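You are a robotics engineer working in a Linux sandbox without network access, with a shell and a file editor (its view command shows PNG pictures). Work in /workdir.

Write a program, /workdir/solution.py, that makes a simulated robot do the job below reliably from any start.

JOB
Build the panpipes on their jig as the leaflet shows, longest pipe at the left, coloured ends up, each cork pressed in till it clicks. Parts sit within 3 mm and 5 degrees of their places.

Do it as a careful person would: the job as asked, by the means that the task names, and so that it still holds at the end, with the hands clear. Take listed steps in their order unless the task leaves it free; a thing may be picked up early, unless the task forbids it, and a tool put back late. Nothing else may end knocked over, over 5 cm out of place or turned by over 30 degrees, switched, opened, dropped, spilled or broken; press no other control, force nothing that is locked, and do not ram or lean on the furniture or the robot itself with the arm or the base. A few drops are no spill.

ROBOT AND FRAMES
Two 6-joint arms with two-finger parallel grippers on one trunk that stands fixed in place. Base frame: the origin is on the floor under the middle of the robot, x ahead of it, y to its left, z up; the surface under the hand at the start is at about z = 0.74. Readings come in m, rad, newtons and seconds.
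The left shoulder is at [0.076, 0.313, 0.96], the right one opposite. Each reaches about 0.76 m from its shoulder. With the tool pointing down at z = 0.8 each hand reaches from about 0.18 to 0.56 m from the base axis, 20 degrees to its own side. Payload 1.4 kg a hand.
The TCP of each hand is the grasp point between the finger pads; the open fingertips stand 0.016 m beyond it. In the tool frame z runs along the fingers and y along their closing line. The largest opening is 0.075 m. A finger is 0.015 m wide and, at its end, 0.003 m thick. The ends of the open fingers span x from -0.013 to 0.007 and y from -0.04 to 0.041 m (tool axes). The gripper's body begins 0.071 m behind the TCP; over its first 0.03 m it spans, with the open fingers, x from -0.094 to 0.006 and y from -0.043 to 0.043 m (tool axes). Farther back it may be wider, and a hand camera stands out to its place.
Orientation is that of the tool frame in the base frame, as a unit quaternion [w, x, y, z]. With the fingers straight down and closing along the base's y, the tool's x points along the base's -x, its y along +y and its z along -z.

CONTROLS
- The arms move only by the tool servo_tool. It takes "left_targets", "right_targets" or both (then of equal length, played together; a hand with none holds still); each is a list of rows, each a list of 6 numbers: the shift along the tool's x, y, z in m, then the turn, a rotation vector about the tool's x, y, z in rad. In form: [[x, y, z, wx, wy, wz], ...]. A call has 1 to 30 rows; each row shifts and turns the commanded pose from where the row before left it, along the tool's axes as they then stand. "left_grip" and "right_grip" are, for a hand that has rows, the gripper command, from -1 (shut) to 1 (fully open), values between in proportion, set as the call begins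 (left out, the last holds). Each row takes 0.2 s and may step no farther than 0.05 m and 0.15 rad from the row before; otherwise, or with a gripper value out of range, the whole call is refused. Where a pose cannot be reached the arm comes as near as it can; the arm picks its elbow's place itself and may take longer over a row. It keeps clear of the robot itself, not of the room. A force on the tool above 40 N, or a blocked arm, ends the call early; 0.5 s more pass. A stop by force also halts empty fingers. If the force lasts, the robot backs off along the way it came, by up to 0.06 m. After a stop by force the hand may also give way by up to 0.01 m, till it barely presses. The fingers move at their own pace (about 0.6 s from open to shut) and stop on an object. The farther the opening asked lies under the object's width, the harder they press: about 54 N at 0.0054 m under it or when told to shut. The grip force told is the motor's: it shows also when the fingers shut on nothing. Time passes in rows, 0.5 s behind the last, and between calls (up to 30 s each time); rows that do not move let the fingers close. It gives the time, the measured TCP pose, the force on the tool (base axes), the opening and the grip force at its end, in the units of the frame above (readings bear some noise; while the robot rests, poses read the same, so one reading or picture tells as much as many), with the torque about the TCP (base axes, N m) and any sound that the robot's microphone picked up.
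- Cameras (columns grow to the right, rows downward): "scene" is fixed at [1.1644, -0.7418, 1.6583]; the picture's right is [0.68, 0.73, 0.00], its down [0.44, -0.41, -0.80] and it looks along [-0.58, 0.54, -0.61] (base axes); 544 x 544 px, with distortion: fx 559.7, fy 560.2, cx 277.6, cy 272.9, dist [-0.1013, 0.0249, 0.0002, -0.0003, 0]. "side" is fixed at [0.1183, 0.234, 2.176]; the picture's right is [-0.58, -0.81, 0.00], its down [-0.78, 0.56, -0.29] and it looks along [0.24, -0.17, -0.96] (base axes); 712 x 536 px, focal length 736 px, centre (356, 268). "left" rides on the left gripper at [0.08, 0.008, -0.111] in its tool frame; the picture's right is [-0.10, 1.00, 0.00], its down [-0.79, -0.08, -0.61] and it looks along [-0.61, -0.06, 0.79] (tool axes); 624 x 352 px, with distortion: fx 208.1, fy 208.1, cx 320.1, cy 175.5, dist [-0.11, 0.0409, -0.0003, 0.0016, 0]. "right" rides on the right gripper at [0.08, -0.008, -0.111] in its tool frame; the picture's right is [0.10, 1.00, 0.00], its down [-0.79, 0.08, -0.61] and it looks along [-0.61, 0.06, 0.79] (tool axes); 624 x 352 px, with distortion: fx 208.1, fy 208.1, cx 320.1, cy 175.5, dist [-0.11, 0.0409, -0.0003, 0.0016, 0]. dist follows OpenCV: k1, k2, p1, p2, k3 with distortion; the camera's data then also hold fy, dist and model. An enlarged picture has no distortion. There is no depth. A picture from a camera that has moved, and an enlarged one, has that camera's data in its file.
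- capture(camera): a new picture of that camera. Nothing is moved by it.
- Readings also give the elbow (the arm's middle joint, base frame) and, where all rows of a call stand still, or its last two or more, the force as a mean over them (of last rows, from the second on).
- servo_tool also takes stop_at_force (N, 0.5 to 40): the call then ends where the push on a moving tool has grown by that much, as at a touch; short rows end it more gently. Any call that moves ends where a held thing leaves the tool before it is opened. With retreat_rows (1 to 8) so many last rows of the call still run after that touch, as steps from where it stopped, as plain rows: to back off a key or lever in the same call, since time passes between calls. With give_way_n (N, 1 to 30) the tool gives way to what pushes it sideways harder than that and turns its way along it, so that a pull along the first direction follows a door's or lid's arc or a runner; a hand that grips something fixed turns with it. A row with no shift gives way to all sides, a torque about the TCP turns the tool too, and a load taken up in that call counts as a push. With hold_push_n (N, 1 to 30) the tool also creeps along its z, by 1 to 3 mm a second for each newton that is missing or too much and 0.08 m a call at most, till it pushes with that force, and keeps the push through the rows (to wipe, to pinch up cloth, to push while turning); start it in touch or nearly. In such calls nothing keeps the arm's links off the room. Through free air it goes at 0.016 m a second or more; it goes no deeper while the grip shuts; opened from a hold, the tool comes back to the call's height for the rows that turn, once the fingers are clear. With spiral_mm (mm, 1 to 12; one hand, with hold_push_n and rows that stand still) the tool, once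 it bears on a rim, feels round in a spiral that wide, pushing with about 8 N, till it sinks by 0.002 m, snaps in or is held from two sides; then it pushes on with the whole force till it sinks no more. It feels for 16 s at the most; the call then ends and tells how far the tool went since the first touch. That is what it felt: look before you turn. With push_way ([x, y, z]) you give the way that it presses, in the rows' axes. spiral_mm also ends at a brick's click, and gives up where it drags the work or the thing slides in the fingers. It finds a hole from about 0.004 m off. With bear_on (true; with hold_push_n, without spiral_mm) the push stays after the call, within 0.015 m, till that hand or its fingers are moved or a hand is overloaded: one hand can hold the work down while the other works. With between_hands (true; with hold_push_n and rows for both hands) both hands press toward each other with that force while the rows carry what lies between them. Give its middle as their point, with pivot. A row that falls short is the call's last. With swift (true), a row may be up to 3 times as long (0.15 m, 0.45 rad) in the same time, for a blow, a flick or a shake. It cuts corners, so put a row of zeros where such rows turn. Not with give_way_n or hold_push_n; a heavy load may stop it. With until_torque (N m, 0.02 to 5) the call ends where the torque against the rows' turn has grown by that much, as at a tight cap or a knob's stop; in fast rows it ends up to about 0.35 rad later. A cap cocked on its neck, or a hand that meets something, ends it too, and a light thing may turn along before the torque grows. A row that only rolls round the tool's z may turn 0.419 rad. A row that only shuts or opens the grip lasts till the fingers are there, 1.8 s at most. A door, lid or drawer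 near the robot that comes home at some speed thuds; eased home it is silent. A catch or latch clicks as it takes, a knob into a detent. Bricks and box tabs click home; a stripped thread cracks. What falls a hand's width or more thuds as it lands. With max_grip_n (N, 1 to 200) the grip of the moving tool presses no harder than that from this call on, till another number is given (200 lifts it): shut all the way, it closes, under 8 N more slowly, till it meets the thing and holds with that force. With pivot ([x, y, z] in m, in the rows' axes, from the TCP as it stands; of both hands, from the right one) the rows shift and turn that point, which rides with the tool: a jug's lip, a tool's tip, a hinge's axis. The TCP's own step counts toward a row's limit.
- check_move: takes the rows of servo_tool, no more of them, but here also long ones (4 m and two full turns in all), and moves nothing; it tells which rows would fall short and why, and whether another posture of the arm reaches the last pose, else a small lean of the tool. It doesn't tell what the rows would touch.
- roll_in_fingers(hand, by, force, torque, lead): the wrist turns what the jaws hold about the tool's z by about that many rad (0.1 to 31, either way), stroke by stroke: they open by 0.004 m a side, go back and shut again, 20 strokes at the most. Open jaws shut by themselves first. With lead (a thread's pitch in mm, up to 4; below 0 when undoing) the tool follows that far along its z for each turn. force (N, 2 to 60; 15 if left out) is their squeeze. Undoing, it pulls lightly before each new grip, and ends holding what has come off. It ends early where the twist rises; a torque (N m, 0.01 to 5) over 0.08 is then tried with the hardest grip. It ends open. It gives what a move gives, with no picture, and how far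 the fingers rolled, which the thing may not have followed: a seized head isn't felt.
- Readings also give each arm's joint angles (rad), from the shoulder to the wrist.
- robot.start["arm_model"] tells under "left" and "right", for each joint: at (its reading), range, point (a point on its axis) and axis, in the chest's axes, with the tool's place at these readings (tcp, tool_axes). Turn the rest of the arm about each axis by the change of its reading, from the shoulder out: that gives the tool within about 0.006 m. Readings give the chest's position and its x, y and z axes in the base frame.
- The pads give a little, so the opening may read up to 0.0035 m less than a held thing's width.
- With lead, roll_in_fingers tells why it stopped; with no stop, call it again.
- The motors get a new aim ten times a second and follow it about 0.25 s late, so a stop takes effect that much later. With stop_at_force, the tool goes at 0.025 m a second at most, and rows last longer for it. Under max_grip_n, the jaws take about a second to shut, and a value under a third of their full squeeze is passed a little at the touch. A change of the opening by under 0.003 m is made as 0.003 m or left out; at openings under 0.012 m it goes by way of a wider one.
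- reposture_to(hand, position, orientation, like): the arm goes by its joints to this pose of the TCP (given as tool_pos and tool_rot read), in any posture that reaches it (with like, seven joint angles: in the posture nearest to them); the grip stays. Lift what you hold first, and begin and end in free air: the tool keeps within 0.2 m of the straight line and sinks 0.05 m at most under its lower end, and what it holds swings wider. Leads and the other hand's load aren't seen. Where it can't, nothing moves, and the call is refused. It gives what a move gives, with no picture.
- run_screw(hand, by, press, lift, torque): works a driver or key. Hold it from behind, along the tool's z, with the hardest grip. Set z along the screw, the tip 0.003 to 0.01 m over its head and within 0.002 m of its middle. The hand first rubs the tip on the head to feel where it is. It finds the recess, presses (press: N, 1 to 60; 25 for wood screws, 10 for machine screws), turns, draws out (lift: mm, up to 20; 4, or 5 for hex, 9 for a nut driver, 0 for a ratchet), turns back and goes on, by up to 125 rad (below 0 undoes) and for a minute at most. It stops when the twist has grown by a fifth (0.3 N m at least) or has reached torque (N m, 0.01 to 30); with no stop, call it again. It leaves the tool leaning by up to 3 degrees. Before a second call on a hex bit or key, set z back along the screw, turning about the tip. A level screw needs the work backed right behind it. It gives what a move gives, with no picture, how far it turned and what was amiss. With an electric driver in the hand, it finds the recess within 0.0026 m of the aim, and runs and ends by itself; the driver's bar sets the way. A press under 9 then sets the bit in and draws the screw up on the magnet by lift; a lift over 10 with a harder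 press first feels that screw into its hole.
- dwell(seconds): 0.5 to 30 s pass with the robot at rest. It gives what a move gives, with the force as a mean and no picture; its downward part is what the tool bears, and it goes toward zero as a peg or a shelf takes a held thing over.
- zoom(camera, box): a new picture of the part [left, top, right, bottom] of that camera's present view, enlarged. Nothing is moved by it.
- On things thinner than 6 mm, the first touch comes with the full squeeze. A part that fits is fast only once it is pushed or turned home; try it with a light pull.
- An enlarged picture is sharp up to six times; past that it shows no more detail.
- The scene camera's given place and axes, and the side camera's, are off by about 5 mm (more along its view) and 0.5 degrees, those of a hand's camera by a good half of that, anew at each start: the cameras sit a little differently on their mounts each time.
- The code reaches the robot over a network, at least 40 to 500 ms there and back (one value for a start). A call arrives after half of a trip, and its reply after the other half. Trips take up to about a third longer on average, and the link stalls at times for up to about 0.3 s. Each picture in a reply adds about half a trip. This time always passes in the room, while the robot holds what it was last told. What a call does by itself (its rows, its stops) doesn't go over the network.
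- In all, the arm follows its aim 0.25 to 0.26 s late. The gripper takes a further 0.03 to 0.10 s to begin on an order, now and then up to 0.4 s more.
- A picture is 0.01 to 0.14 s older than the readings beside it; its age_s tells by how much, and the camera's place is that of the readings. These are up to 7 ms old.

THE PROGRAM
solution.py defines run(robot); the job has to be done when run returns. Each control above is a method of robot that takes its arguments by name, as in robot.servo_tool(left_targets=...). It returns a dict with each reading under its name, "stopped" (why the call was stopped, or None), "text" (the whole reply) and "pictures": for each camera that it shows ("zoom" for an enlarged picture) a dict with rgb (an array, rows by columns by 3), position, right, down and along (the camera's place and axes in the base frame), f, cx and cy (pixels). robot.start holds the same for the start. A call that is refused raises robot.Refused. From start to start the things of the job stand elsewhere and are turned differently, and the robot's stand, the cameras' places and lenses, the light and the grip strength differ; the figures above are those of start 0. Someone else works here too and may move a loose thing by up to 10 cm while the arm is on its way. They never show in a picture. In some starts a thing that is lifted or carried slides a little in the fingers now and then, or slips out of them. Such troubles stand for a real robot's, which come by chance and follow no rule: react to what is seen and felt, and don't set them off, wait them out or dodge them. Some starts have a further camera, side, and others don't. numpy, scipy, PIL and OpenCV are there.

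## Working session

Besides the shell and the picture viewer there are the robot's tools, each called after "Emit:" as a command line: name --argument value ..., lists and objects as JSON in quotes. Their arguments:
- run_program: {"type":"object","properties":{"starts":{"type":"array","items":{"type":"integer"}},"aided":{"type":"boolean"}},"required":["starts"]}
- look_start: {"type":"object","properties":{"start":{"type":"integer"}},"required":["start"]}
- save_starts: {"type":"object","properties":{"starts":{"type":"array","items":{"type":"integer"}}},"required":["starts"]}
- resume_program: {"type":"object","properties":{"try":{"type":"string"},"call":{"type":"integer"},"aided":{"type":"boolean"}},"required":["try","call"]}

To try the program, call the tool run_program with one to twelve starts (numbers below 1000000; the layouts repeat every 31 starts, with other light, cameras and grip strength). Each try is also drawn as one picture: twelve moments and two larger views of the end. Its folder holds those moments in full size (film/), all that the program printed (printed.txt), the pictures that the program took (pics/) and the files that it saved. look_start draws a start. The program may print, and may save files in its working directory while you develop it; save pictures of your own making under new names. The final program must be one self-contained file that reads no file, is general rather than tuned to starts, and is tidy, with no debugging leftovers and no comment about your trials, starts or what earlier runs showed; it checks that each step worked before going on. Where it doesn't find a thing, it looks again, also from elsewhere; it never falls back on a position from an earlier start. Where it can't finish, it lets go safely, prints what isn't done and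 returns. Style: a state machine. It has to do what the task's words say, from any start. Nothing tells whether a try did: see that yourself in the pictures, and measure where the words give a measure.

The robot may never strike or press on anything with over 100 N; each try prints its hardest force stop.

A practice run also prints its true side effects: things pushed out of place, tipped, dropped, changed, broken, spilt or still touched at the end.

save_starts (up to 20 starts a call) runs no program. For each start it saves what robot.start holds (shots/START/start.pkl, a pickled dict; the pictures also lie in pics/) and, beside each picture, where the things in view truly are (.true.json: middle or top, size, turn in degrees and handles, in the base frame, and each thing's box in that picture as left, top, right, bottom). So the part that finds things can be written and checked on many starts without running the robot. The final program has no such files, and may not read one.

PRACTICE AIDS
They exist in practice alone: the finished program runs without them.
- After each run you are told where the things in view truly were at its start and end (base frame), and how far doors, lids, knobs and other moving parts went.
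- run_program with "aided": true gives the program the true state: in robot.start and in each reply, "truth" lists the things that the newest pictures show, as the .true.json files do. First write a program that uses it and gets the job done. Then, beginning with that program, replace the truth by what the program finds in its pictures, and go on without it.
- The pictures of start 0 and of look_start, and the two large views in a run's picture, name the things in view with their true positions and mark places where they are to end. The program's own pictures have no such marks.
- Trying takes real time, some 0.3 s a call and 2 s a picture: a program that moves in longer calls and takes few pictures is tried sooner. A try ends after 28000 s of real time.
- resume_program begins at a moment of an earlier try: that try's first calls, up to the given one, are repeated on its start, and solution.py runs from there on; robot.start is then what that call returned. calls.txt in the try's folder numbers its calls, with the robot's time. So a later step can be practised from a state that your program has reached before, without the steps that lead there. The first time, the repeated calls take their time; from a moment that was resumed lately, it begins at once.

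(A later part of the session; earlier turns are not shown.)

Emit:
run_program --starts '[63,64,66,68,70,72,73,74,76,77,78,80]'

```text
start 63: the program ran to its end; ended at 1438 s after 952 calls; force stops 0; side effects: none; picture: runs/031_start63/film.png
truly, at the start (base frame, m): plain band middle [0.288, -0.011, 0.748], turned 68.0 degrees; strap band middle [0.596, 0.03, 0.748], turned 92.0 degrees; cane pipe middle [0.544, 0.25, 0.838], turned -87.0 degrees; cane pipe middle [0.547, 0.198, 0.829], turned -87.0 degrees; cane pipe middle [0.542, 0.302, 0.821], turned -87.0 degrees; cane pipe middle [0.49, 0.299, 0.81], turned -87.0 degrees; cane pipe middle [0.495, 0.195, 0.804], turned -87.0 degrees; cane pipe middle [0.44, 0.244, 0.797], turned -87.0 degrees; cane pipe middle [0.443, 0.192, 0.792], turned -87.0 degrees; cane pipe middle [0.438, 0.296, 0.788], turned -87.0 degrees; tuning cork middle [0.395, -0.163, 0.749], turned 5.0 degrees; tuning cork middle [0.394, -0.245, 0.749], turned -131.0 degrees; tuning cork middle [0.417, -0.336, 0.749], turned -88.0 degrees; tuning cork middle [0.501, -0.168, 0.749], turned 37.0 degrees; tuning cork middle [0.48, -0.343, 0.749], turned 33.0 degrees; tuning cork middle [0.608, -0.181, 0.749], turned -128.0 degrees
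truly, at the end (base frame, m): plain band middle [0.46, -0.02, 0.778], turned 90.0 degrees; strap band middle [0.461, -0.02, 0.81], turned 90.0 degrees; cane pipe middle [0.46, 0.053, 0.846], turned -139.0 degrees; cane pipe middle [0.46, 0.033, 0.837], turned -139.0 degrees; cane pipe middle [0.46, 0.011, 0.829], turned -150.0 degrees; cane pipe middle [0.46, -0.009, 0.819], turned -90.0 degrees; cane pipe middle [0.46, -0.03, 0.812], turned -42.0 degrees; cane pipe middle [0.46, -0.051, 0.805], turned -42.0 degrees; cane pipe middle [0.46, -0.073, 0.801], turned -45.0 degrees; cane pipe middle [0.46, -0.093, 0.797], turned -60.0 degrees; tuning cork middle [0.46, 0.033, 0.916], turned -73.0 degrees; tuning cork middle [0.46, -0.009, 0.879], turned -121.0 degrees; tuning cork middle [0.46, -0.051, 0.852], turned -58.0 degrees; tuning cork middle [0.46, 0.011, 0.9], turned -80.0 degrees; tuning cork middle [0.46, 0.053, 0.934], turned -69.0 degrees; tuning cork middle [0.46, -0.03, 0.867], turned -101.0 degrees
calls 952 real 1659s cpu 112s open 0 clicked 8 unseen []
573 approach: the cork is not where it was
818 search cork

start 64: the program ran to its end; ended at 1434 s after 918 calls; force stops 0; side effects: none; picture: runs/031_start64/film.png
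truly, at the start (base frame, m): plain band middle [0.321, 0.148, 0.748], turned -54.0 degrees; strap band middle [0.665, 0.126, 0.748], turned 101.0 degrees; cane pipe middle [0.597, 0.275, 0.838], turned -90.0 degrees; cane pipe middle [0.597, 0.223, 0.829], turned -90.0 degrees; cane pipe middle [0.597, 0.327, 0.821], turned -90.0 degrees; cane pipe middle [0.545, 0.327, 0.81], turned -90.0 degrees; cane pipe middle [0.545, 0.223, 0.804], turned -90.0 degrees; cane pipe middle [0.493, 0.275, 0.797], turned -90.0 degrees; cane pipe middle [0.493, 0.223, 0.792], turned -90.0 degrees; cane pipe middle [0.493, 0.327, 0.788], turned -90.0 degrees; tuning cork middle [0.462, -0.159, 0.749], turned 91.0 degrees; tuning cork middle [0.396, -0.185, 0.749], turned -17.0 degrees; tuning cork middle [0.469, -0.293, 0.749], turned 102.0 degrees; tuning cork middle [0.55, -0.158, 0.76], turned -95.0 degrees; tuning cork middle [0.542, -0.251, 0.76], turned -95.0 degrees; tuning cork middle [0.636, -0.143, 0.749], turned -18.0 degrees
truly, at the end (base frame, m): plain band middle [0.51, 0.029, 0.778], turned -90.0 degrees; strap band middle [0.51, 0.03, 0.81], turned -90.0 degrees; cane pipe middle [0.51, 0.103, 0.846], turned -180.0 degrees; cane pipe middle [0.51, 0.082, 0.837], turned 180.0 degrees; cane pipe middle [0.51, 0.061, 0.829], turned 180.0 degrees; cane pipe middle [0.51, 0.04, 0.819], turned -90.0 degrees; cane pipe middle [0.51, 0.019, 0.813], turned -45.0 degrees; cane pipe middle [0.51, -0.002, 0.805], turned -36.0 degrees; cane pipe middle [0.51, -0.022, 0.801], turned -60.0 degrees; cane pipe middle [0.51, -0.043, 0.796], turned -80.0 degrees; tuning cork middle [0.51, -0.002, 0.852], turned -80.0 degrees; tuning cork middle [0.51, 0.103, 0.934], turned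 91.0 degrees; tuning cork middle [0.51, 0.083, 0.916], turned -120.0 degrees; tuning cork middle [0.51, 0.061, 0.9], turned -110.0 degrees; tuning cork middle [0.51, 0.04, 0.879], turned -59.0 degrees; tuning cork middle [0.51, -0.043, 0.835], turned 39.0 degrees
calls 918 real 1658s cpu 111s open 0 clicked 8 unseen []
228 insert: the pipe 5 is not seen over its place
744 insert: the cork is not seen over its place
776 carry: the right arm was stopped: stopped in row 19 (right hand): the held thing left the tool; t
778 search cork

start 66: the program ran to its end; ended at 1378 s after 887 calls; force stops 0; side effects: none; picture: runs/031_start66/film.png
truly, at the start (base frame, m): plain band middle [0.572, 0.041, 0.748], turned 132.0 degrees; strap band middle [0.348, 0.001, 0.748], turned 73.0 degrees; cane pipe middle [0.556, 0.279, 0.838], turned -83.0 degrees; cane pipe middle [0.562, 0.227, 0.829], turned -83.0 degrees; cane pipe middle [0.55, 0.331, 0.821], turned -83.0 degrees; cane pipe middle [0.498, 0.325, 0.81], turned -83.0 degrees; cane pipe middle [0.511, 0.221, 0.804], turned -83.0 degrees; cane pipe middle [0.453, 0.267, 0.797], turned -83.0 degrees; cane pipe middle [0.459, 0.215, 0.792], turned -83.0 degrees; cane pipe middle [0.447, 0.318, 0.788], turned -83.0 degrees; tuning cork middle [0.451, -0.177, 0.749], turned 147.0 degrees; tuning cork middle [0.364, -0.263, 0.749], turned 85.0 degrees; tuning cork middle [0.388, -0.309, 0.749], turned -67.0 degrees; tuning cork middle [0.49, -0.213, 0.76], turned -90.0 degrees; tuning cork middle [0.512, -0.356, 0.749], turned -91.0 degrees; tuning cork middle [0.542, -0.174, 0.749], turned 3.0 degrees
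truly, at the end (base frame, m): plain band middle [0.46, -0.02, 0.778], turned 90.0 degrees; strap band middle [0.46, -0.021, 0.81], turned 90.0 degrees; cane pipe middle [0.46, 0.053, 0.846], turned -160.0 degrees; cane pipe middle [0.46, 0.033, 0.837], turned -170.0 degrees; cane pipe middle [0.46, 0.011, 0.829], turned -171.0 degrees; cane pipe middle [0.46, -0.01, 0.819], turned 29.0 degrees; cane pipe middle [0.46, -0.03, 0.812], turned -42.0 degrees; cane pipe middle [0.46, -0.052, 0.805], turned -43.0 degrees; cane pipe middle [0.46, -0.073, 0.801], turned -39.0 degrees; cane pipe middle [0.46, -0.094, 0.796], turned -54.0 degrees; tuning cork middle [0.46, -0.073, 0.843], turned -101.0 degrees; tuning cork middle [0.46, 0.033, 0.916], turned -70.0 degrees; tuning cork middle [0.46, -0.01, 0.879], turned -68.0 degrees; tuning cork middle [0.46, 0.011, 0.9], turned -50.0 degrees; tuning cork middle [0.46, -0.03, 0.867], turned -70.0 degrees; tuning cork middle [0.46, -0.052, 0.852], turned -70.0 degrees
calls 887 real 1578s cpu 110s open 0 clicked 8 unseen []

start 68: the program ran to its end; ended at 1442 s after 948 calls; force stops 0; side effects: none; picture: runs/031_start68/film.png
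truly, at the start (base frame, m): plain band middle [0.307, 0.287, 0.748], turned 56.0 degrees; strap band middle [0.568, 0.13, 0.748], turned 88.0 degrees; cane pipe middle [0.544, 0.387, 0.838], turned -86.0 degrees; cane pipe middle [0.548, 0.335, 0.829], turned -86.0 degrees; cane pipe middle [0.541, 0.439, 0.821], turned -86.0 degrees; cane pipe middle [0.489, 0.436, 0.81], turned -86.0 degrees; cane pipe middle [0.496, 0.332, 0.804], turned -86.0 degrees; cane pipe middle [0.44, 0.38, 0.797], turned -86.0 degrees; cane pipe middle [0.444, 0.328, 0.792], turned -86.0 degrees; cane pipe middle [0.437, 0.432, 0.788], turned -86.0 degrees; tuning cork middle [0.409, -0.057, 0.749], turned 107.0 degrees; tuning cork middle [0.415, -0.126, 0.749], turned -133.0 degrees; tuning cork middle [0.442, -0.237, 0.749], turned 57.0 degrees; tuning cork middle [0.494, -0.056, 0.76], turned -87.0 degrees; tuning cork middle [0.516, -0.19, 0.749], turned -90.0 degrees; tuning cork middle [0.598, -0.083, 0.749], turned 15.0 degrees
truly, at the end (base frame, m): plain band middle [0.46, 0.13, 0.778], turned -90.0 degrees; strap band middle [0.46, 0.13, 0.81], turned 90.0 degrees; cane pipe middle [0.46, 0.203, 0.846], turned -161.0 degrees; cane pipe middle [0.46, 0.182, 0.837], turned -171.0 degrees; cane pipe middle [0.46, 0.161, 0.829], turned 180.0 degrees; cane pipe middle [0.46, 0.14, 0.819], turned 27.0 degrees; cane pipe middle [0.46, 0.119, 0.813], turned 81.0 degrees; cane pipe middle [0.46, 0.098, 0.805], turned 160.0 degrees; cane pipe middle [0.46, 0.077, 0.801], turned 160.0 degrees; cane pipe middle [0.46, 0.056, 0.796], turned 160.0 degrees; tuning cork middle [0.46, 0.077, 0.843], turned -60.0 degrees; tuning cork middle [0.46, 0.056, 0.835], turned -62.0 degrees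; tuning cork middle [0.46, 0.119, 0.867], turned -71.0 degrees; tuning cork middle [0.46, 0.203, 0.934], turned -80.0 degrees; tuning cork middle [0.46, 0.161, 0.9], turned -102.0 degrees; tuning cork middle [0.46, 0.14, 0.879], turned -122.0 degrees
calls 948 real 1635s cpu 111s open 0 clicked 8 unseen []
10 search plain band

start 70: the program ran to its end; ended at 1640 s after 995 calls; force stops 0; side effects: none; picture: runs/031_start70/film.png
truly, at the start (base frame, m): plain band middle [0.675, 0.405, 0.748], turned -100.0 degrees; strap band middle [0.597, 0.186, 0.748], turned 95.0 degrees; cane pipe middle [0.494, 0.45, 0.838], turned -77.0 degrees; cane pipe middle [0.505, 0.399, 0.829], turned -77.0 degrees; cane pipe middle [0.482, 0.5, 0.821], turned -77.0 degrees; cane pipe middle [0.432, 0.489, 0.81], turned -77.0 degrees; cane pipe middle [0.455, 0.387, 0.804], turned -77.0 degrees; cane pipe middle [0.393, 0.427, 0.797], turned -77.0 degrees; cane pipe middle [0.404, 0.376, 0.792], turned -77.0 degrees; cane pipe middle [0.381, 0.477, 0.788], turned -77.0 degrees; tuning cork middle [0.354, -0.041, 0.749], turned 114.0 degrees; tuning cork middle [0.359, -0.097, 0.749], turned -91.0 degrees; tuning cork middle [0.36, -0.157, 0.749], turned -4.0 degrees; tuning cork middle [0.502, 0.011, 0.76], turned -71.0 degrees; tuning cork middle [0.512, -0.179, 0.749], turned -162.0 degrees; tuning cork middle [0.533, 0.053, 0.749], turned 134.0 degrees
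truly, at the end (base frame, m): plain band middle [0.46, 0.18, 0.778], turned 90.0 degrees; strap band middle [0.461, 0.18, 0.81], turned 90.0 degrees; cane pipe middle [0.46, 0.253, 0.846], turned -150.0 degrees; cane pipe middle [0.46, 0.232, 0.837], turned -161.0 degrees; cane pipe middle [0.46, 0.211, 0.829], turned -170.0 degrees; cane pipe middle [0.46, 0.191, 0.819], turned 36.0 degrees; cane pipe middle [0.46, 0.169, 0.813], turned 93.0 degrees; cane pipe middle [0.46, 0.148, 0.805], turned 169.0 degrees; cane pipe middle [0.46, 0.128, 0.801], turned 170.0 degrees; cane pipe middle [0.46, 0.106, 0.796], turned 159.0 degrees; tuning cork middle [0.46, 0.232, 0.916], turned -90.0 degrees; tuning cork middle [0.46, 0.254, 0.934], turned 98.0 degrees; tuning cork middle [0.46, 0.169, 0.867], turned -117.0 degrees; tuning cork middle [0.46, 0.211, 0.9], turned -150.0 degrees; tuning cork middle [0.46, 0.106, 0.835], turned -110.0 degrees; tuning cork middle [0.46, 0.128, 0.843], turned -58.0 degrees
calls 995 real 1778s cpu 129s open 0 clicked 8 unseen []
10 search plain band
678 grasp: the fingers did not close on the cork
686 approach: the fingers have no room at the cork
695 grasp: the fingers did not close on the cork
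746 insert: the cork is not seen over its place
766 search cork
778 grasp: the left arm was stopped: stopped in row 1 (left hand): the held thing left the tool; the 
843 search cork
889 insert: the cork is not seen over its place

start 72: the program ran to its end; ended at 1387 s after 879 calls; force stops 0; side effects: none; picture: runs/031_start72/film.png
truly, at the start (base frame, m): plain band middle [0.526, 0.05, 0.748], turned 90.0 degrees; strap band middle [0.6, 0.095, 0.748], turned -100.0 degrees; cane pipe middle [0.459, 0.28, 0.838], turned -91.0 degrees; cane pipe middle [0.458, 0.228, 0.829], turned -91.0 degrees; cane pipe middle [0.459, 0.332, 0.821], turned -91.0 degrees; cane pipe middle [0.407, 0.332, 0.81], turned -91.0 degrees; cane pipe middle [0.406, 0.228, 0.804], turned -91.0 degrees; cane pipe middle [0.355, 0.281, 0.797], turned -91.0 degrees; cane pipe middle [0.354, 0.229, 0.792], turned -91.0 degrees; cane pipe middle [0.355, 0.333, 0.788], turned -91.0 degrees; tuning cork middle [0.409, -0.18, 0.749], turned -166.0 degrees; tuning cork middle [0.443, -0.21, 0.76], turned -90.0 degrees; tuning cork middle [0.433, -0.307, 0.749], turned 180.0 degrees; tuning cork middle [0.488, -0.129, 0.749], turned -143.0 degrees; tuning cork middle [0.493, -0.34, 0.749], turned -100.0 degrees; tuning cork middle [0.537, -0.163, 0.76], turned -90.0 degrees
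truly, at the end (base frame, m): plain band middle [0.46, 0.03, 0.778], turned 90.0 degrees; strap band middle [0.46, 0.03, 0.81], turned -90.0 degrees; cane pipe middle [0.46, 0.103, 0.846], turned -169.0 degrees; cane pipe middle [0.46, 0.082, 0.837], turned 100.0 degrees; cane pipe middle [0.46, 0.062, 0.829], turned -150.0 degrees; cane pipe middle [0.46, 0.04, 0.819], turned -90.0 degrees; cane pipe middle [0.46, 0.019, 0.812], turned 180.0 degrees; cane pipe middle [0.46, -0.002, 0.805], turned -92.0 degrees; cane pipe middle [0.46, -0.023, 0.801], turned -43.0 degrees; cane pipe middle [0.46, -0.044, 0.796], turned -70.0 degrees; tuning cork middle [0.46, -0.044, 0.835], turned -99.0 degrees; tuning cork middle [0.46, 0.082, 0.916], turned -10.0 degrees; tuning cork middle [0.46, 0.019, 0.867], turned -97.0 degrees; tuning cork middle [0.46, -0.002, 0.852], turned -139.0 degrees; tuning cork middle [0.46, 0.04, 0.879], turned -121.0 degrees; tuning cork middle [0.46, 0.062, 0.9], turned -50.0 degrees
calls 879 real 1580s cpu 106s open 0 clicked 8 unseen []

start 73: the program ran to its end; ended at 1561 s after 841 calls; force stops 0; side effects: none; picture: runs/031_start73/film.png
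truly, at the start (base frame, m): plain band middle [0.322, 0.171, 0.748], turned 53.0 degrees; strap band middle [0.597, 0.156, 0.748], turned -110.0 degrees; cane pipe middle [0.496, 0.419, 0.838], turned -69.0 degrees; cane pipe middle [0.514, 0.371, 0.829], turned -69.0 degrees; cane pipe middle [0.477, 0.468, 0.821], turned -69.0 degrees; cane pipe middle [0.428, 0.449, 0.81], turned -69.0 degrees; cane pipe middle [0.466, 0.352, 0.804], turned -69.0 degrees; cane pipe middle [0.399, 0.381, 0.797], turned -69.0 degrees; cane pipe middle [0.417, 0.333, 0.792], turned -69.0 degrees; cane pipe middle [0.38, 0.43, 0.788], turned -69.0 degrees; tuning cork middle [0.402, 0.002, 0.749], turned 99.0 degrees; tuning cork middle [0.37, -0.083, 0.749], turned 152.0 degrees; tuning cork middle [0.399, -0.178, 0.749], turned -66.0 degrees; tuning cork middle [0.514, -0.032, 0.749], turned -140.0 degrees; tuning cork middle [0.49, -0.157, 0.76], turned -90.0 degrees; tuning cork middle [0.567, 0.001, 0.749], turned -164.0 degrees
truly, at the end (base frame, m): plain band middle [0.46, 0.13, 0.778], turned -90.0 degrees; strap band middle [0.46, 0.131, 0.81], turned -90.0 degrees; cane pipe middle [0.461, 0.203, 0.846], turned -101.0 degrees; cane pipe middle [0.46, 0.182, 0.837], turned -170.0 degrees; cane pipe middle [0.46, 0.161, 0.829], turned -111.0 degrees; cane pipe middle [0.46, 0.14, 0.819], turned -99.0 degrees; cane pipe middle [0.46, 0.119, 0.812], turned 159.0 degrees; cane pipe middle [0.46, 0.099, 0.805], turned 160.0 degrees; cane pipe middle [0.46, 0.077, 0.801], turned 160.0 degrees; cane pipe middle [0.46, 0.056, 0.796], turned 160.0 degrees; tuning cork middle [0.46, 0.14, 0.879], turned -71.0 degrees; tuning cork middle [0.46, 0.161, 0.9], turned -121.0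 degrees; tuning cork middle [0.46, 0.056, 0.835], turned -88.0 degrees; tuning cork middle [0.46, 0.077, 0.843], turned -103.0 degrees; tuning cork middle [0.46, 0.182, 0.916], turned -130.0 degrees; tuning cork middle [0.46, 0.099, 0.852], turned -69.0 degrees
calls 841 real 1706s cpu 112s open 0 clicked 8 unseen []
445 approach: the cork is not where it was
721 search cork

start 74: the program ran to its end; ended at 1574 s after 899 calls; force stops 0; side effects: none; picture: runs/031_start74/film.png
truly, at the start (base frame, m): plain band middle [0.555, 0.062, 0.748], turned -89.0 degrees; strap band middle [0.611, 0.076, 0.748], turned 87.0 degrees; cane pipe middle [0.596, 0.329, 0.838], turned -77.0 degrees; cane pipe middle [0.608, 0.279, 0.829], turned -77.0 degrees; cane pipe middle [0.585, 0.38, 0.821], turned -77.0 degrees; cane pipe middle [0.534, 0.369, 0.81], turned -77.0 degrees; cane pipe middle [0.557, 0.267, 0.804], turned -77.0 degrees; cane pipe middle [0.495, 0.307, 0.797], turned -77.0 degrees; cane pipe middle [0.506, 0.256, 0.792], turned -77.0 degrees; cane pipe middle [0.484, 0.358, 0.788], turned -77.0 degrees; tuning cork middle [0.404, -0.124, 0.749], turned -142.0 degrees; tuning cork middle [0.367, -0.164, 0.749], turned -15.0 degrees; tuning cork middle [0.437, -0.262, 0.749], turned -120.0 degrees; tuning cork middle [0.496, -0.079, 0.749], turned -135.0 degrees; tuning cork middle [0.49, -0.207, 0.76], turned -90.0 degrees; tuning cork middle [0.562, -0.068, 0.749], turned 51.0 degrees
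truly, at the end (base frame, m): plain band middle [0.46, 0.08, 0.778], turned -90.0 degrees; strap band middle [0.46, 0.079, 0.81], turned 90.0 degrees; cane pipe middle [0.46, 0.153, 0.846], turned -180.0 degrees; cane pipe middle [0.46, 0.132, 0.837], turned 172.0 degrees; cane pipe middle [0.46, 0.111, 0.829], turned 180.0 degrees; cane pipe middle [0.46, 0.09, 0.819], turned -90.0 degrees; cane pipe middle [0.46, 0.069, 0.812], turned 179.0 degrees; cane pipe middle [0.46, 0.048, 0.805], turned 138.0 degrees; cane pipe middle [0.46, 0.027, 0.801], turned 128.0 degrees; cane pipe middle [0.46, 0.006, 0.796], turned 138.0 degrees; tuning cork middle [0.46, 0.006, 0.835], turned -122.0 degrees; tuning cork middle [0.46, 0.153, 0.934], turned 90.0 degrees; tuning cork middle [0.46, 0.069, 0.867], turned -100.0 degrees; tuning cork middle [0.46, 0.048, 0.852], turned -108.0 degrees; tuning cork middle [0.46, 0.132, 0.916], turned -89.0 degrees; tuning cork middle [0.46, 0.09, 0.879], turned -70.0 degrees
calls 899 real 1744s cpu 113s open 0 clicked 8 unseen []
780 search cork

start 76: the program ran to its end; ended at 1897 s after 949 calls; force stops 0; side effects: none; picture: runs/031_start76/film.png
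truly, at the start (base frame, m): plain band middle [0.569, 0.102, 0.748], turned -89.0 degrees; strap band middle [0.635, 0.152, 0.748], turned -87.0 degrees; cane pipe middle [0.421, 0.299, 0.838], turned -65.0 degrees; cane pipe middle [0.443, 0.252, 0.829], turned -65.0 degrees; cane pipe middle [0.4, 0.346, 0.821], turned -65.0 degrees; cane pipe middle [0.352, 0.324, 0.81], turned -65.0 degrees; cane pipe middle [0.396, 0.23, 0.804], turned -65.0 degrees; cane pipe middle [0.327, 0.255, 0.797], turned -65.0 degrees; cane pipe middle [0.349, 0.208, 0.792], turned -65.0 degrees; cane pipe middle [0.305, 0.302, 0.788], turned -65.0 degrees; tuning cork middle [0.372, -0.128, 0.76], turned -79.0 degrees; tuning cork middle [0.38, -0.174, 0.76], turned -79.0 degrees; tuning cork middle [0.443, -0.281, 0.749], turned 53.0 degrees; tuning cork middle [0.418, -0.119, 0.76], turned -79.0 degrees; tuning cork middle [0.5, -0.299, 0.749], turned -41.0 degrees; tuning cork middle [0.597, -0.109, 0.749], turned -37.0 degrees
truly, at the end (base frame, m): plain band middle [0.46, 0.08, 0.778], turned -90.0 degrees; strap band middle [0.46, 0.079, 0.81], turned -90.0 degrees; cane pipe middle [0.46, 0.153, 0.846], turned -161.0 degrees; cane pipe middle [0.46, 0.133, 0.837], turned 140.0 degrees; cane pipe middle [0.46, 0.111, 0.829], turned -150.0 degrees; cane pipe middle [0.46, 0.09, 0.819], turned -91.0 degrees; cane pipe middle [0.46, 0.069, 0.812], turned -180.0 degrees; cane pipe middle [0.46, 0.048, 0.805], turned -31.0 degrees; cane pipe middle [0.46, 0.027, 0.801], turned -11.0 degrees; cane pipe middle [0.46, 0.006, 0.796], turned -50.0 degrees; tuning cork middle [0.46, 0.09, 0.879], turned -79.0 degrees; tuning cork middle [0.46, 0.153, 0.934], turned -40.0 degrees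; tuning cork middle [0.46, 0.133, 0.916], turned -77.0 degrees; tuning cork middle [0.46, 0.069, 0.867], turned -21.0 degrees; tuning cork middle [0.46, 0.111, 0.9], turned -70.0 degrees; tuning cork middle [0.46, 0.006, 0.835], turned -68.0 degrees
calls 949 real 2015s cpu 116s open 0 clicked 8 unseen []
521 carry: the cork is not seen over its place
527 carry: the cork is not seen over its place
533 carry: the cork has slid in the fingers
679 approach: the fingers have no room at the cork
800 approach: the fingers have no room at the cork

start 77: the program ran to its end; ended at 1401 s after 890 calls; force stops 0; side effects: none; picture: runs/031_start77/film.png
truly, at the start (base frame, m): plain band middle [0.549, -0.021, 0.748], turned -83.0 degrees; strap band middle [0.64, -0.22, 0.748], turned 92.0 degrees; cane pipe middle [0.615, 0.232, 0.838], turned -104.0 degrees; cane pipe middle [0.602, 0.182, 0.829], turned -104.0 degrees; cane pipe middle [0.628, 0.283, 0.821], turned -104.0 degrees; cane pipe middle [0.577, 0.295, 0.81], turned -104.0 degrees; cane pipe middle [0.552, 0.195, 0.804], turned -104.0 degrees; cane pipe middle [0.514, 0.258, 0.797], turned -104.0 degrees; cane pipe middle [0.502, 0.207, 0.792], turned -104.0 degrees; cane pipe middle [0.527, 0.308, 0.788], turned -104.0 degrees; tuning cork middle [0.403, -0.159, 0.749], turned -157.0 degrees; tuning cork middle [0.386, -0.281, 0.749], turned -68.0 degrees; tuning cork middle [0.379, -0.343, 0.749], turned -11.0 degrees; tuning cork middle [0.488, -0.181, 0.749], turned -159.0 degrees; tuning cork middle [0.506, -0.355, 0.749], turned 68.0 degrees; tuning cork middle [0.571, -0.193, 0.749], turned -112.0 degrees
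truly, at the end (base frame, m): plain band middle [0.46, -0.021, 0.778], turned -90.0 degrees; strap band middle [0.46, -0.021, 0.81], turned 90.0 degrees; cane pipe middle [0.46, 0.053, 0.846], turned 170.0 degrees; cane pipe middle [0.46, 0.032, 0.837], turned 157.0 degrees; cane pipe middle [0.46, 0.011, 0.829], turned 170.0 degrees; cane pipe middle [0.46, -0.01, 0.819], turned -90.0 degrees; cane pipe middle [0.46, -0.031, 0.812], turned -19.0 degrees; cane pipe middle [0.46, -0.052, 0.805], turned -89.0 degrees; cane pipe middle [0.46, -0.073, 0.801], turned -50.0 degrees; cane pipe middle [0.46, -0.094, 0.796], turned -95.0 degrees; tuning cork middle [0.46, -0.052, 0.852], turned -99.0 degrees; tuning cork middle [0.46, -0.031, 0.867], turned -69.0 degrees; tuning cork middle [0.46, -0.01, 0.879], turned -70.0 degrees; tuning cork middle [0.46, -0.094, 0.835], turned -81.0 degrees; tuning cork middle [0.461, 0.053, 0.934], turned -79.0 degrees; tuning cork middle [0.46, -0.073, 0.843], turned -61.0 degrees
calls 890 real 1601s cpu 118s open 0 clicked 8 unseen []
228 insert: the pipe 5 sticks on its way down

start 78: the program did not end by itself; ended at 772 s after 434 calls; force stops 0; side effects: pp band blue is still touched; picture: runs/031_start78/film.png
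truly, at the start (base frame, m): plain band middle [0.333, 0.018, 0.748], turned 47.0 degrees; strap band middle [0.6, 0.022, 0.748], turned -72.0 degrees; cane pipe middle [0.44, 0.27, 0.838], turned -87.0 degrees; cane pipe middle [0.443, 0.218, 0.829], turned -87.0 degrees; cane pipe middle [0.438, 0.322, 0.821], turned -87.0 degrees; cane pipe middle [0.386, 0.319, 0.81], turned -87.0 degrees; cane pipe middle [0.391, 0.215, 0.804], turned -87.0 degrees; cane pipe middle [0.337, 0.265, 0.797], turned -87.0 degrees; cane pipe middle [0.339, 0.213, 0.792], turned -87.0 degrees; cane pipe middle [0.334, 0.316, 0.788], turned -87.0 degrees; tuning cork middle [0.481, -0.185, 0.76], turned -78.0 degrees; tuning cork middle [0.359, -0.206, 0.749], turned 113.0 degrees; tuning cork middle [0.395, -0.263, 0.749], turned 94.0 degrees; tuning cork middle [0.527, -0.175, 0.76], turned -78.0 degrees; tuning cork middle [0.491, -0.325, 0.749], turned 1.0 degrees; tuning cork middle [0.573, -0.165, 0.76], turned -78.0 degrees
truly, at the end (base frame, m): plain band middle [0.46, 0.03, 0.778], turned 90.0 degrees; strap band middle [0.459, 0.032, 0.936], turned -90.0 degrees; cane pipe middle [0.46, 0.103, 0.846], turned -101.0 degrees; cane pipe middle [0.46, 0.083, 0.837], turned -170.0 degrees; cane pipe middle [0.46, 0.062, 0.829], turned -101.0 degrees; cane pipe middle [0.46, 0.041, 0.819], turned -78.0 degrees; cane pipe middle [0.46, 0.019, 0.812], turned -43.0 degrees; cane pipe middle [0.46, -0.002, 0.805], turned -60.0 degrees; cane pipe middle [0.46, -0.023, 0.801], turned -45.0 degrees; cane pipe middle [0.46, -0.044, 0.797], turned -34.0 degrees; tuning cork middle [0.481, -0.185, 0.76], turned -78.0 degrees; tuning cork middle [0.359, -0.206, 0.749], turned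 113.0 degrees; tuning cork middle [0.395, -0.263, 0.749], turned 94.0 degrees; tuning cork middle [0.527, -0.175, 0.76], turned -78.0 degrees; tuning cork middle [0.491, -0.325, 0.749], turned 1.0 degrees; tuning cork middle [0.573, -0.165, 0.76], turned -78.0 degrees

start 80: the program ran to its end; ended at 1778 s after 1037 calls; force stops 0; side effects: none; picture: runs/031_start80/film.png
truly, at the start (base frame, m): plain band middle [0.677, 0.045, 0.748], turned 75.0 degrees; strap band middle [0.575, -0.008, 0.748], turned -76.0 degrees; cane pipe middle [0.534, 0.294, 0.838], turned -120.0 degrees; cane pipe middle [0.508, 0.249, 0.829], turned -120.0 degrees; cane pipe middle [0.56, 0.339, 0.821], turned -120.0 degrees; cane pipe middle [0.516, 0.365, 0.81], turned -120.0 degrees; cane pipe middle [0.463, 0.276, 0.804], turned -120.0 degrees; cane pipe middle [0.444, 0.347, 0.797], turned -120.0 degrees; cane pipe middle [0.418, 0.302, 0.792], turned -120.0 degrees; cane pipe middle [0.471, 0.392, 0.788], turned -120.0 degrees; tuning cork middle [0.482, -0.107, 0.749], turned 12.0 degrees; tuning cork middle [0.434, -0.215, 0.76], turned -90.0 degrees; tuning cork middle [0.428, -0.312, 0.749], turned 171.0 degrees; tuning cork middle [0.481, -0.168, 0.76], turned -90.0 degrees; tuning cork middle [0.481, -0.262, 0.76], turned -90.0 degrees; tuning cork middle [0.598, -0.155, 0.749], turned -174.0 degrees
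truly, at the end (base frame, m): plain band middle [0.46, 0.03, 0.778], turned 90.0 degrees; strap band middle [0.46, 0.03, 0.81], turned -90.0 degrees; cane pipe middle [0.46, 0.103, 0.846], turned -160.0 degrees; cane pipe middle [0.46, 0.082, 0.837], turned -169.0 degrees; cane pipe middle [0.46, 0.061, 0.829], turned -169.0 degrees; cane pipe middle [0.46, 0.04, 0.819], turned -120.0 degrees; cane pipe middle [0.46, 0.019, 0.812], turned -90.0 degrees; cane pipe middle [0.46, -0.002, 0.805], turned -102.0 degrees; cane pipe middle [0.46, -0.023, 0.801], turned -90.0 degrees; cane pipe middle [0.46, -0.044, 0.796], turned -79.0 degrees; tuning cork middle [0.46, 0.082, 0.916], turned 166.0 degrees; tuning cork middle [0.46, 0.103, 0.934], turned -39.0 degrees; tuning cork middle [0.46, 0.019, 0.867], turned -100.0 degrees; tuning cork middle [0.46, 0.04, 0.879], turned -59.0 degrees; tuning cork middle [0.46, 0.061, 0.9], turned 10.0 degrees; tuning cork middle [0.46, -0.023, 0.843], turned -110.0 degrees
calls 1037 real 1933s cpu 123s open 0 clicked 8 unseen []
252 approach: the pipe 6 is not where it was
252 search pipe 6
262 approach: the pipe 6 is not where it was
262 search pipe 6
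273 approach: the pipe 6 is not where it was
273 search pipe 6
283 approach: the pipe 6 is not where it was
283 search pipe 6
768 approach: the fingers have no room at the cork
855 approach: the fingers have no room at the cork
904 insert: the cork is not seen over its place
```

```bash
cd /workdir && cat runs/031_start78/printed.txt | tail -20; tail -12 runs/031_start78/log.txt | cut -c1-170; tail -4 runs/031_start78/calls.txt | cut -c1-250; ls -la --time-style=full-iso runs/031_start78 | grep -v "o0[0-3]\|ck0[0-3]" | tail -22; free -m; dmesg 2>/dev/null | tail -5
```

```text
   #433 pipe 2 0.90/66 [-0.0 -0.0 -0.1 -0.0 -0.1 0.0] sd[0.3 0.5 0.2 0.2 0.1 0.2]
   #433 pipe 6 0.88/26 [0.0 0.0 0.0 0.0 0.1 0.0] sd[0.3 0.5 0.3 0.2 0.2 0.3]
   #434 jig 0.89/122 [0.4 -0.1 -0.1 -0.0 -0.0 -0.0] sd[0.1 0.3 0.3 0.1 0.1 0.1]
   #434 pipe 1 0.95/60 [-0.2 0.1 0.1 -0.0 -0.0 0.0] sd[0.1 0.4 0.2 0.1 0.1 0.1]
   #434 pipe 8 0.85/40 [-0.3 0.1 -0.2 -0.1 -0.1 -0.0] sd[0.2 0.4 0.3 0.3 0.2 0.3]
   #434 pipe 7 0.73/34 [-0.3 0.0 -0.1 -0.1 0.2 -0.0] sd[0.2 0.4 0.3 0.2 0.2 0.2]
   #434 pipe 5 0.93/29 [-0.3 -0.0 0.1 0.1 0.3 0.0] sd[0.2 0.3 0.3 0.2 0.1 0.2]
   #434 pipe 6 0.90/26 [-0.2 -0.0 -0.0 -0.0 0.2 -0.0] sd[0.2 0.3 0.3 0.2 0.2 0.2]
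   #434 pipe 3 0.85/23 [-0.0 -0.0 -0.0 -0.0 0.0 0.0] sd[0.2 0.3 0.3 0.1 0.1 0.2]
   #434 pipe 4 0.90/21 [-0.1 -0.0 -0.0 -0.0 0.0 0.0] sd[0.2 0.3 0.3 0.1 0.1 0.2]
   #434 pipe 2 0.98/13 BAD [-0.1 0.0 -0.0 0.0 0.0 0.0] sd[0.2 0.3 0.3 0.1 0.1 0.1]
   #433 strap band 0.91/239 [0.0 0.1 -0.1 -0.0 0.0 -0.0] sd[0.1 0.1 0.1 0.1 0.2 0.1]
431 769.2 s servo_tool
432 771.0 s servo_tool
433 771.2 s zoom
434 771.5 s zoom
drwxr-xr-x 89 agent agent    4096 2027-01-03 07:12:08.491092197 +0000 ..
-rw-r--r--  1 agent agent    9001 1970-01-01 00:00:00.000000000 +0000 calls.txt
-rw-r--r--  1 agent agent  483590 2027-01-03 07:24:54.191124493 +0000 ck0403.pkl
-rw-r--r--  1 agent agent  483140 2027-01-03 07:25:20.396070217 +0000 ck0419.pkl
-rw-r--r--  1 agent agent  483143 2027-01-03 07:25:42.835126545 +0000 ck0424.pkl
drwxr-xr-x  2 agent agent    4096 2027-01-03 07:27:03.171129933 +0000 film
-rw-r--r--  1 agent agent 1356433 1970-01-01 00:00:00.000000000 +0000 film.png
-rw-r--r--  1 agent agent     978 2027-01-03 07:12:09.834142743 +0000 lens.pkl
-rw-r--r--  1 agent agent   54859 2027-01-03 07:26:21.587128179 +0000 log.txt
-rw-r--r--  1 agent agent   26753 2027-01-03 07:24:54.189047762 +0000 o0403.jpg
-rw-r--r--  1 agent agent   45413 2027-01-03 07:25:02.247194256 +0000 o0406.jpg
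-rw-r--r--  1 agent agent   43697 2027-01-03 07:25:08.094311118 +0000 o0410.jpg
-rw-r--r--  1 agent agent   41511 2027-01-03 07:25:20.377514724 +0000 o0419.jpg
-rw-r--r--  1 agent agent   54511 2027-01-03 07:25:42.683126538 +0000 o0423.jpg
-rw-r--r--  1 agent agent   42467 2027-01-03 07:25:42.809491198 +0000 o0424.jpg
-rw-r--r--  1 agent agent   51927 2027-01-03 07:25:51.761512221 +0000 o0428.jpg
-rw-r--r--  1 agent agent   42116 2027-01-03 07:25:51.849496284 +0000 o0429.jpg
-rw-r--r--  1 agent agent   51026 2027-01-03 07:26:21.795128188 +0000 o0433.jpg
-rw-r--r--  1 agent agent   40983 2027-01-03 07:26:02.469520850 +0000 o0434.jpg
drwxr-xr-x  2 agent agent   12288 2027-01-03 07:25:59.534558921 +0000 pics
-rw-r--r--  1 agent agent       0 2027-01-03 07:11:33.722330124 +0000 printed.txt
-rw-r--r--  1 agent agent  121483 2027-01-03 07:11:33.404534217 +0000 solution.py
               total        used        free      shared  buff/cache   available
Mem:            3984         331        3683          13         186        3652
Swap:              0           0           0
```

Emit:
run_program --starts '[78]'

```text
start 78: the program ran to its end; ended at 292 s after 168 calls; force stops 0; side effects: none; picture: runs/032_start78/film.png
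truly, at the start (base frame, m): plain band middle [0.333, 0.018, 0.748], turned 47.0 degrees; strap band middle [0.6, 0.022, 0.748], turned -72.0 degrees; cane pipe middle [0.44, 0.27, 0.838], turned -87.0 degrees; cane pipe middle [0.443, 0.218, 0.829], turned -87.0 degrees; cane pipe middle [0.438, 0.322, 0.821], turned -87.0 degrees; cane pipe middle [0.386, 0.319, 0.81], turned -87.0 degrees; cane pipe middle [0.391, 0.215, 0.804], turned -87.0 degrees; cane pipe middle [0.337, 0.265, 0.797], turned -87.0 degrees; cane pipe middle [0.339, 0.213, 0.792], turned -87.0 degrees; cane pipe middle [0.334, 0.316, 0.788], turned -87.0 degrees; tuning cork middle [0.481, -0.185, 0.76], turned -78.0 degrees; tuning cork middle [0.359, -0.206, 0.749], turned 113.0 degrees; tuning cork middle [0.395, -0.263, 0.749], turned 94.0 degrees; tuning cork middle [0.527, -0.175, 0.76], turned -78.0 degrees; tuning cork middle [0.491, -0.325, 0.749], turned 1.0 degrees; tuning cork middle [0.573, -0.165, 0.76], turned -78.0 degrees
truly, at the end (base frame, m): plain band middle [0.46, 0.03, 0.778], turned -90.0 degrees; strap band middle [0.6, 0.022, 0.748], turned -72.0 degrees; cane pipe middle [0.44, 0.27, 0.838], turned -87.0 degrees; cane pipe middle [0.46, 0.082, 0.837], turned 179.0 degrees; cane pipe middle [0.46, 0.061, 0.829], turned -140.0 degrees; cane pipe middle [0.46, 0.04, 0.819], turned -160.0 degrees; cane pipe middle [0.391, 0.215, 0.804], turned -87.0 degrees; cane pipe middle [0.337, 0.265, 0.797], turned -87.0 degrees; cane pipe middle [0.339, 0.213, 0.792], turned -87.0 degrees; cane pipe middle [0.334, 0.317, 0.788], turned -87.0 degrees; tuning cork middle [0.481, -0.185, 0.76], turned -78.0 degrees; tuning cork middle [0.359, -0.206, 0.749], turned 113.0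 degrees; tuning cork middle [0.395, -0.263, 0.749], turned 94.0 degrees; tuning cork middle [0.527, -0.175, 0.76], turned -78.0 degrees; tuning cork middle [0.491, -0.325, 0.749], turned 1.0 degrees; tuning cork middle [0.573, -0.165, 0.76], turned -78.0 degrees
calls 168 real 307s cpu 29s mem 287/384 open 14 clicked 0 unseen []
```

```bash
cd /workdir; grep "^==" runs/032_start78/log.txt | tail -30; tail -30 ps.txt
```

```text
== survey (call 0, 0s) mem 92/92
== choose (call 10, 23s) mem 224/384
== count_corks (call 10, 23s) mem 224/384
== choose (call 16, 35s) mem 240/384
== approach (call 16, 35s) mem 240/384
== grasp (call 24, 48s) mem 274/384
== carry (call 30, 56s) mem 274/384
== insert (call 35, 75s) mem 289/384
== release (call 58, 109s) mem 289/384
== choose (call 63, 116s) mem 288/384
== approach (call 63, 116s) mem 288/384
== grasp (call 70, 129s) mem 242/384
== carry (call 76, 139s) mem 242/384
== insert (call 80, 152s) mem 289/384
== release (call 92, 169s) mem 287/384
== choose (call 97, 175s) mem 290/384
== approach (call 97, 175s) mem 290/384
== grasp (call 103, 187s) mem 242/384
== carry (call 109, 197s) mem 242/384
== insert (call 113, 213s) mem 288/384
== release (call 126, 234s) mem 288/384
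== choose (call 131, 240s) mem 288/384
== approach (call 131, 241s) mem 288/384
== grasp (call 140, 254s) mem 242/384
== carry (call 146, 264s) mem 242/384
== insert (call 152, 283s) mem 287/384
== release (call 163, 302s) mem 289/384
```

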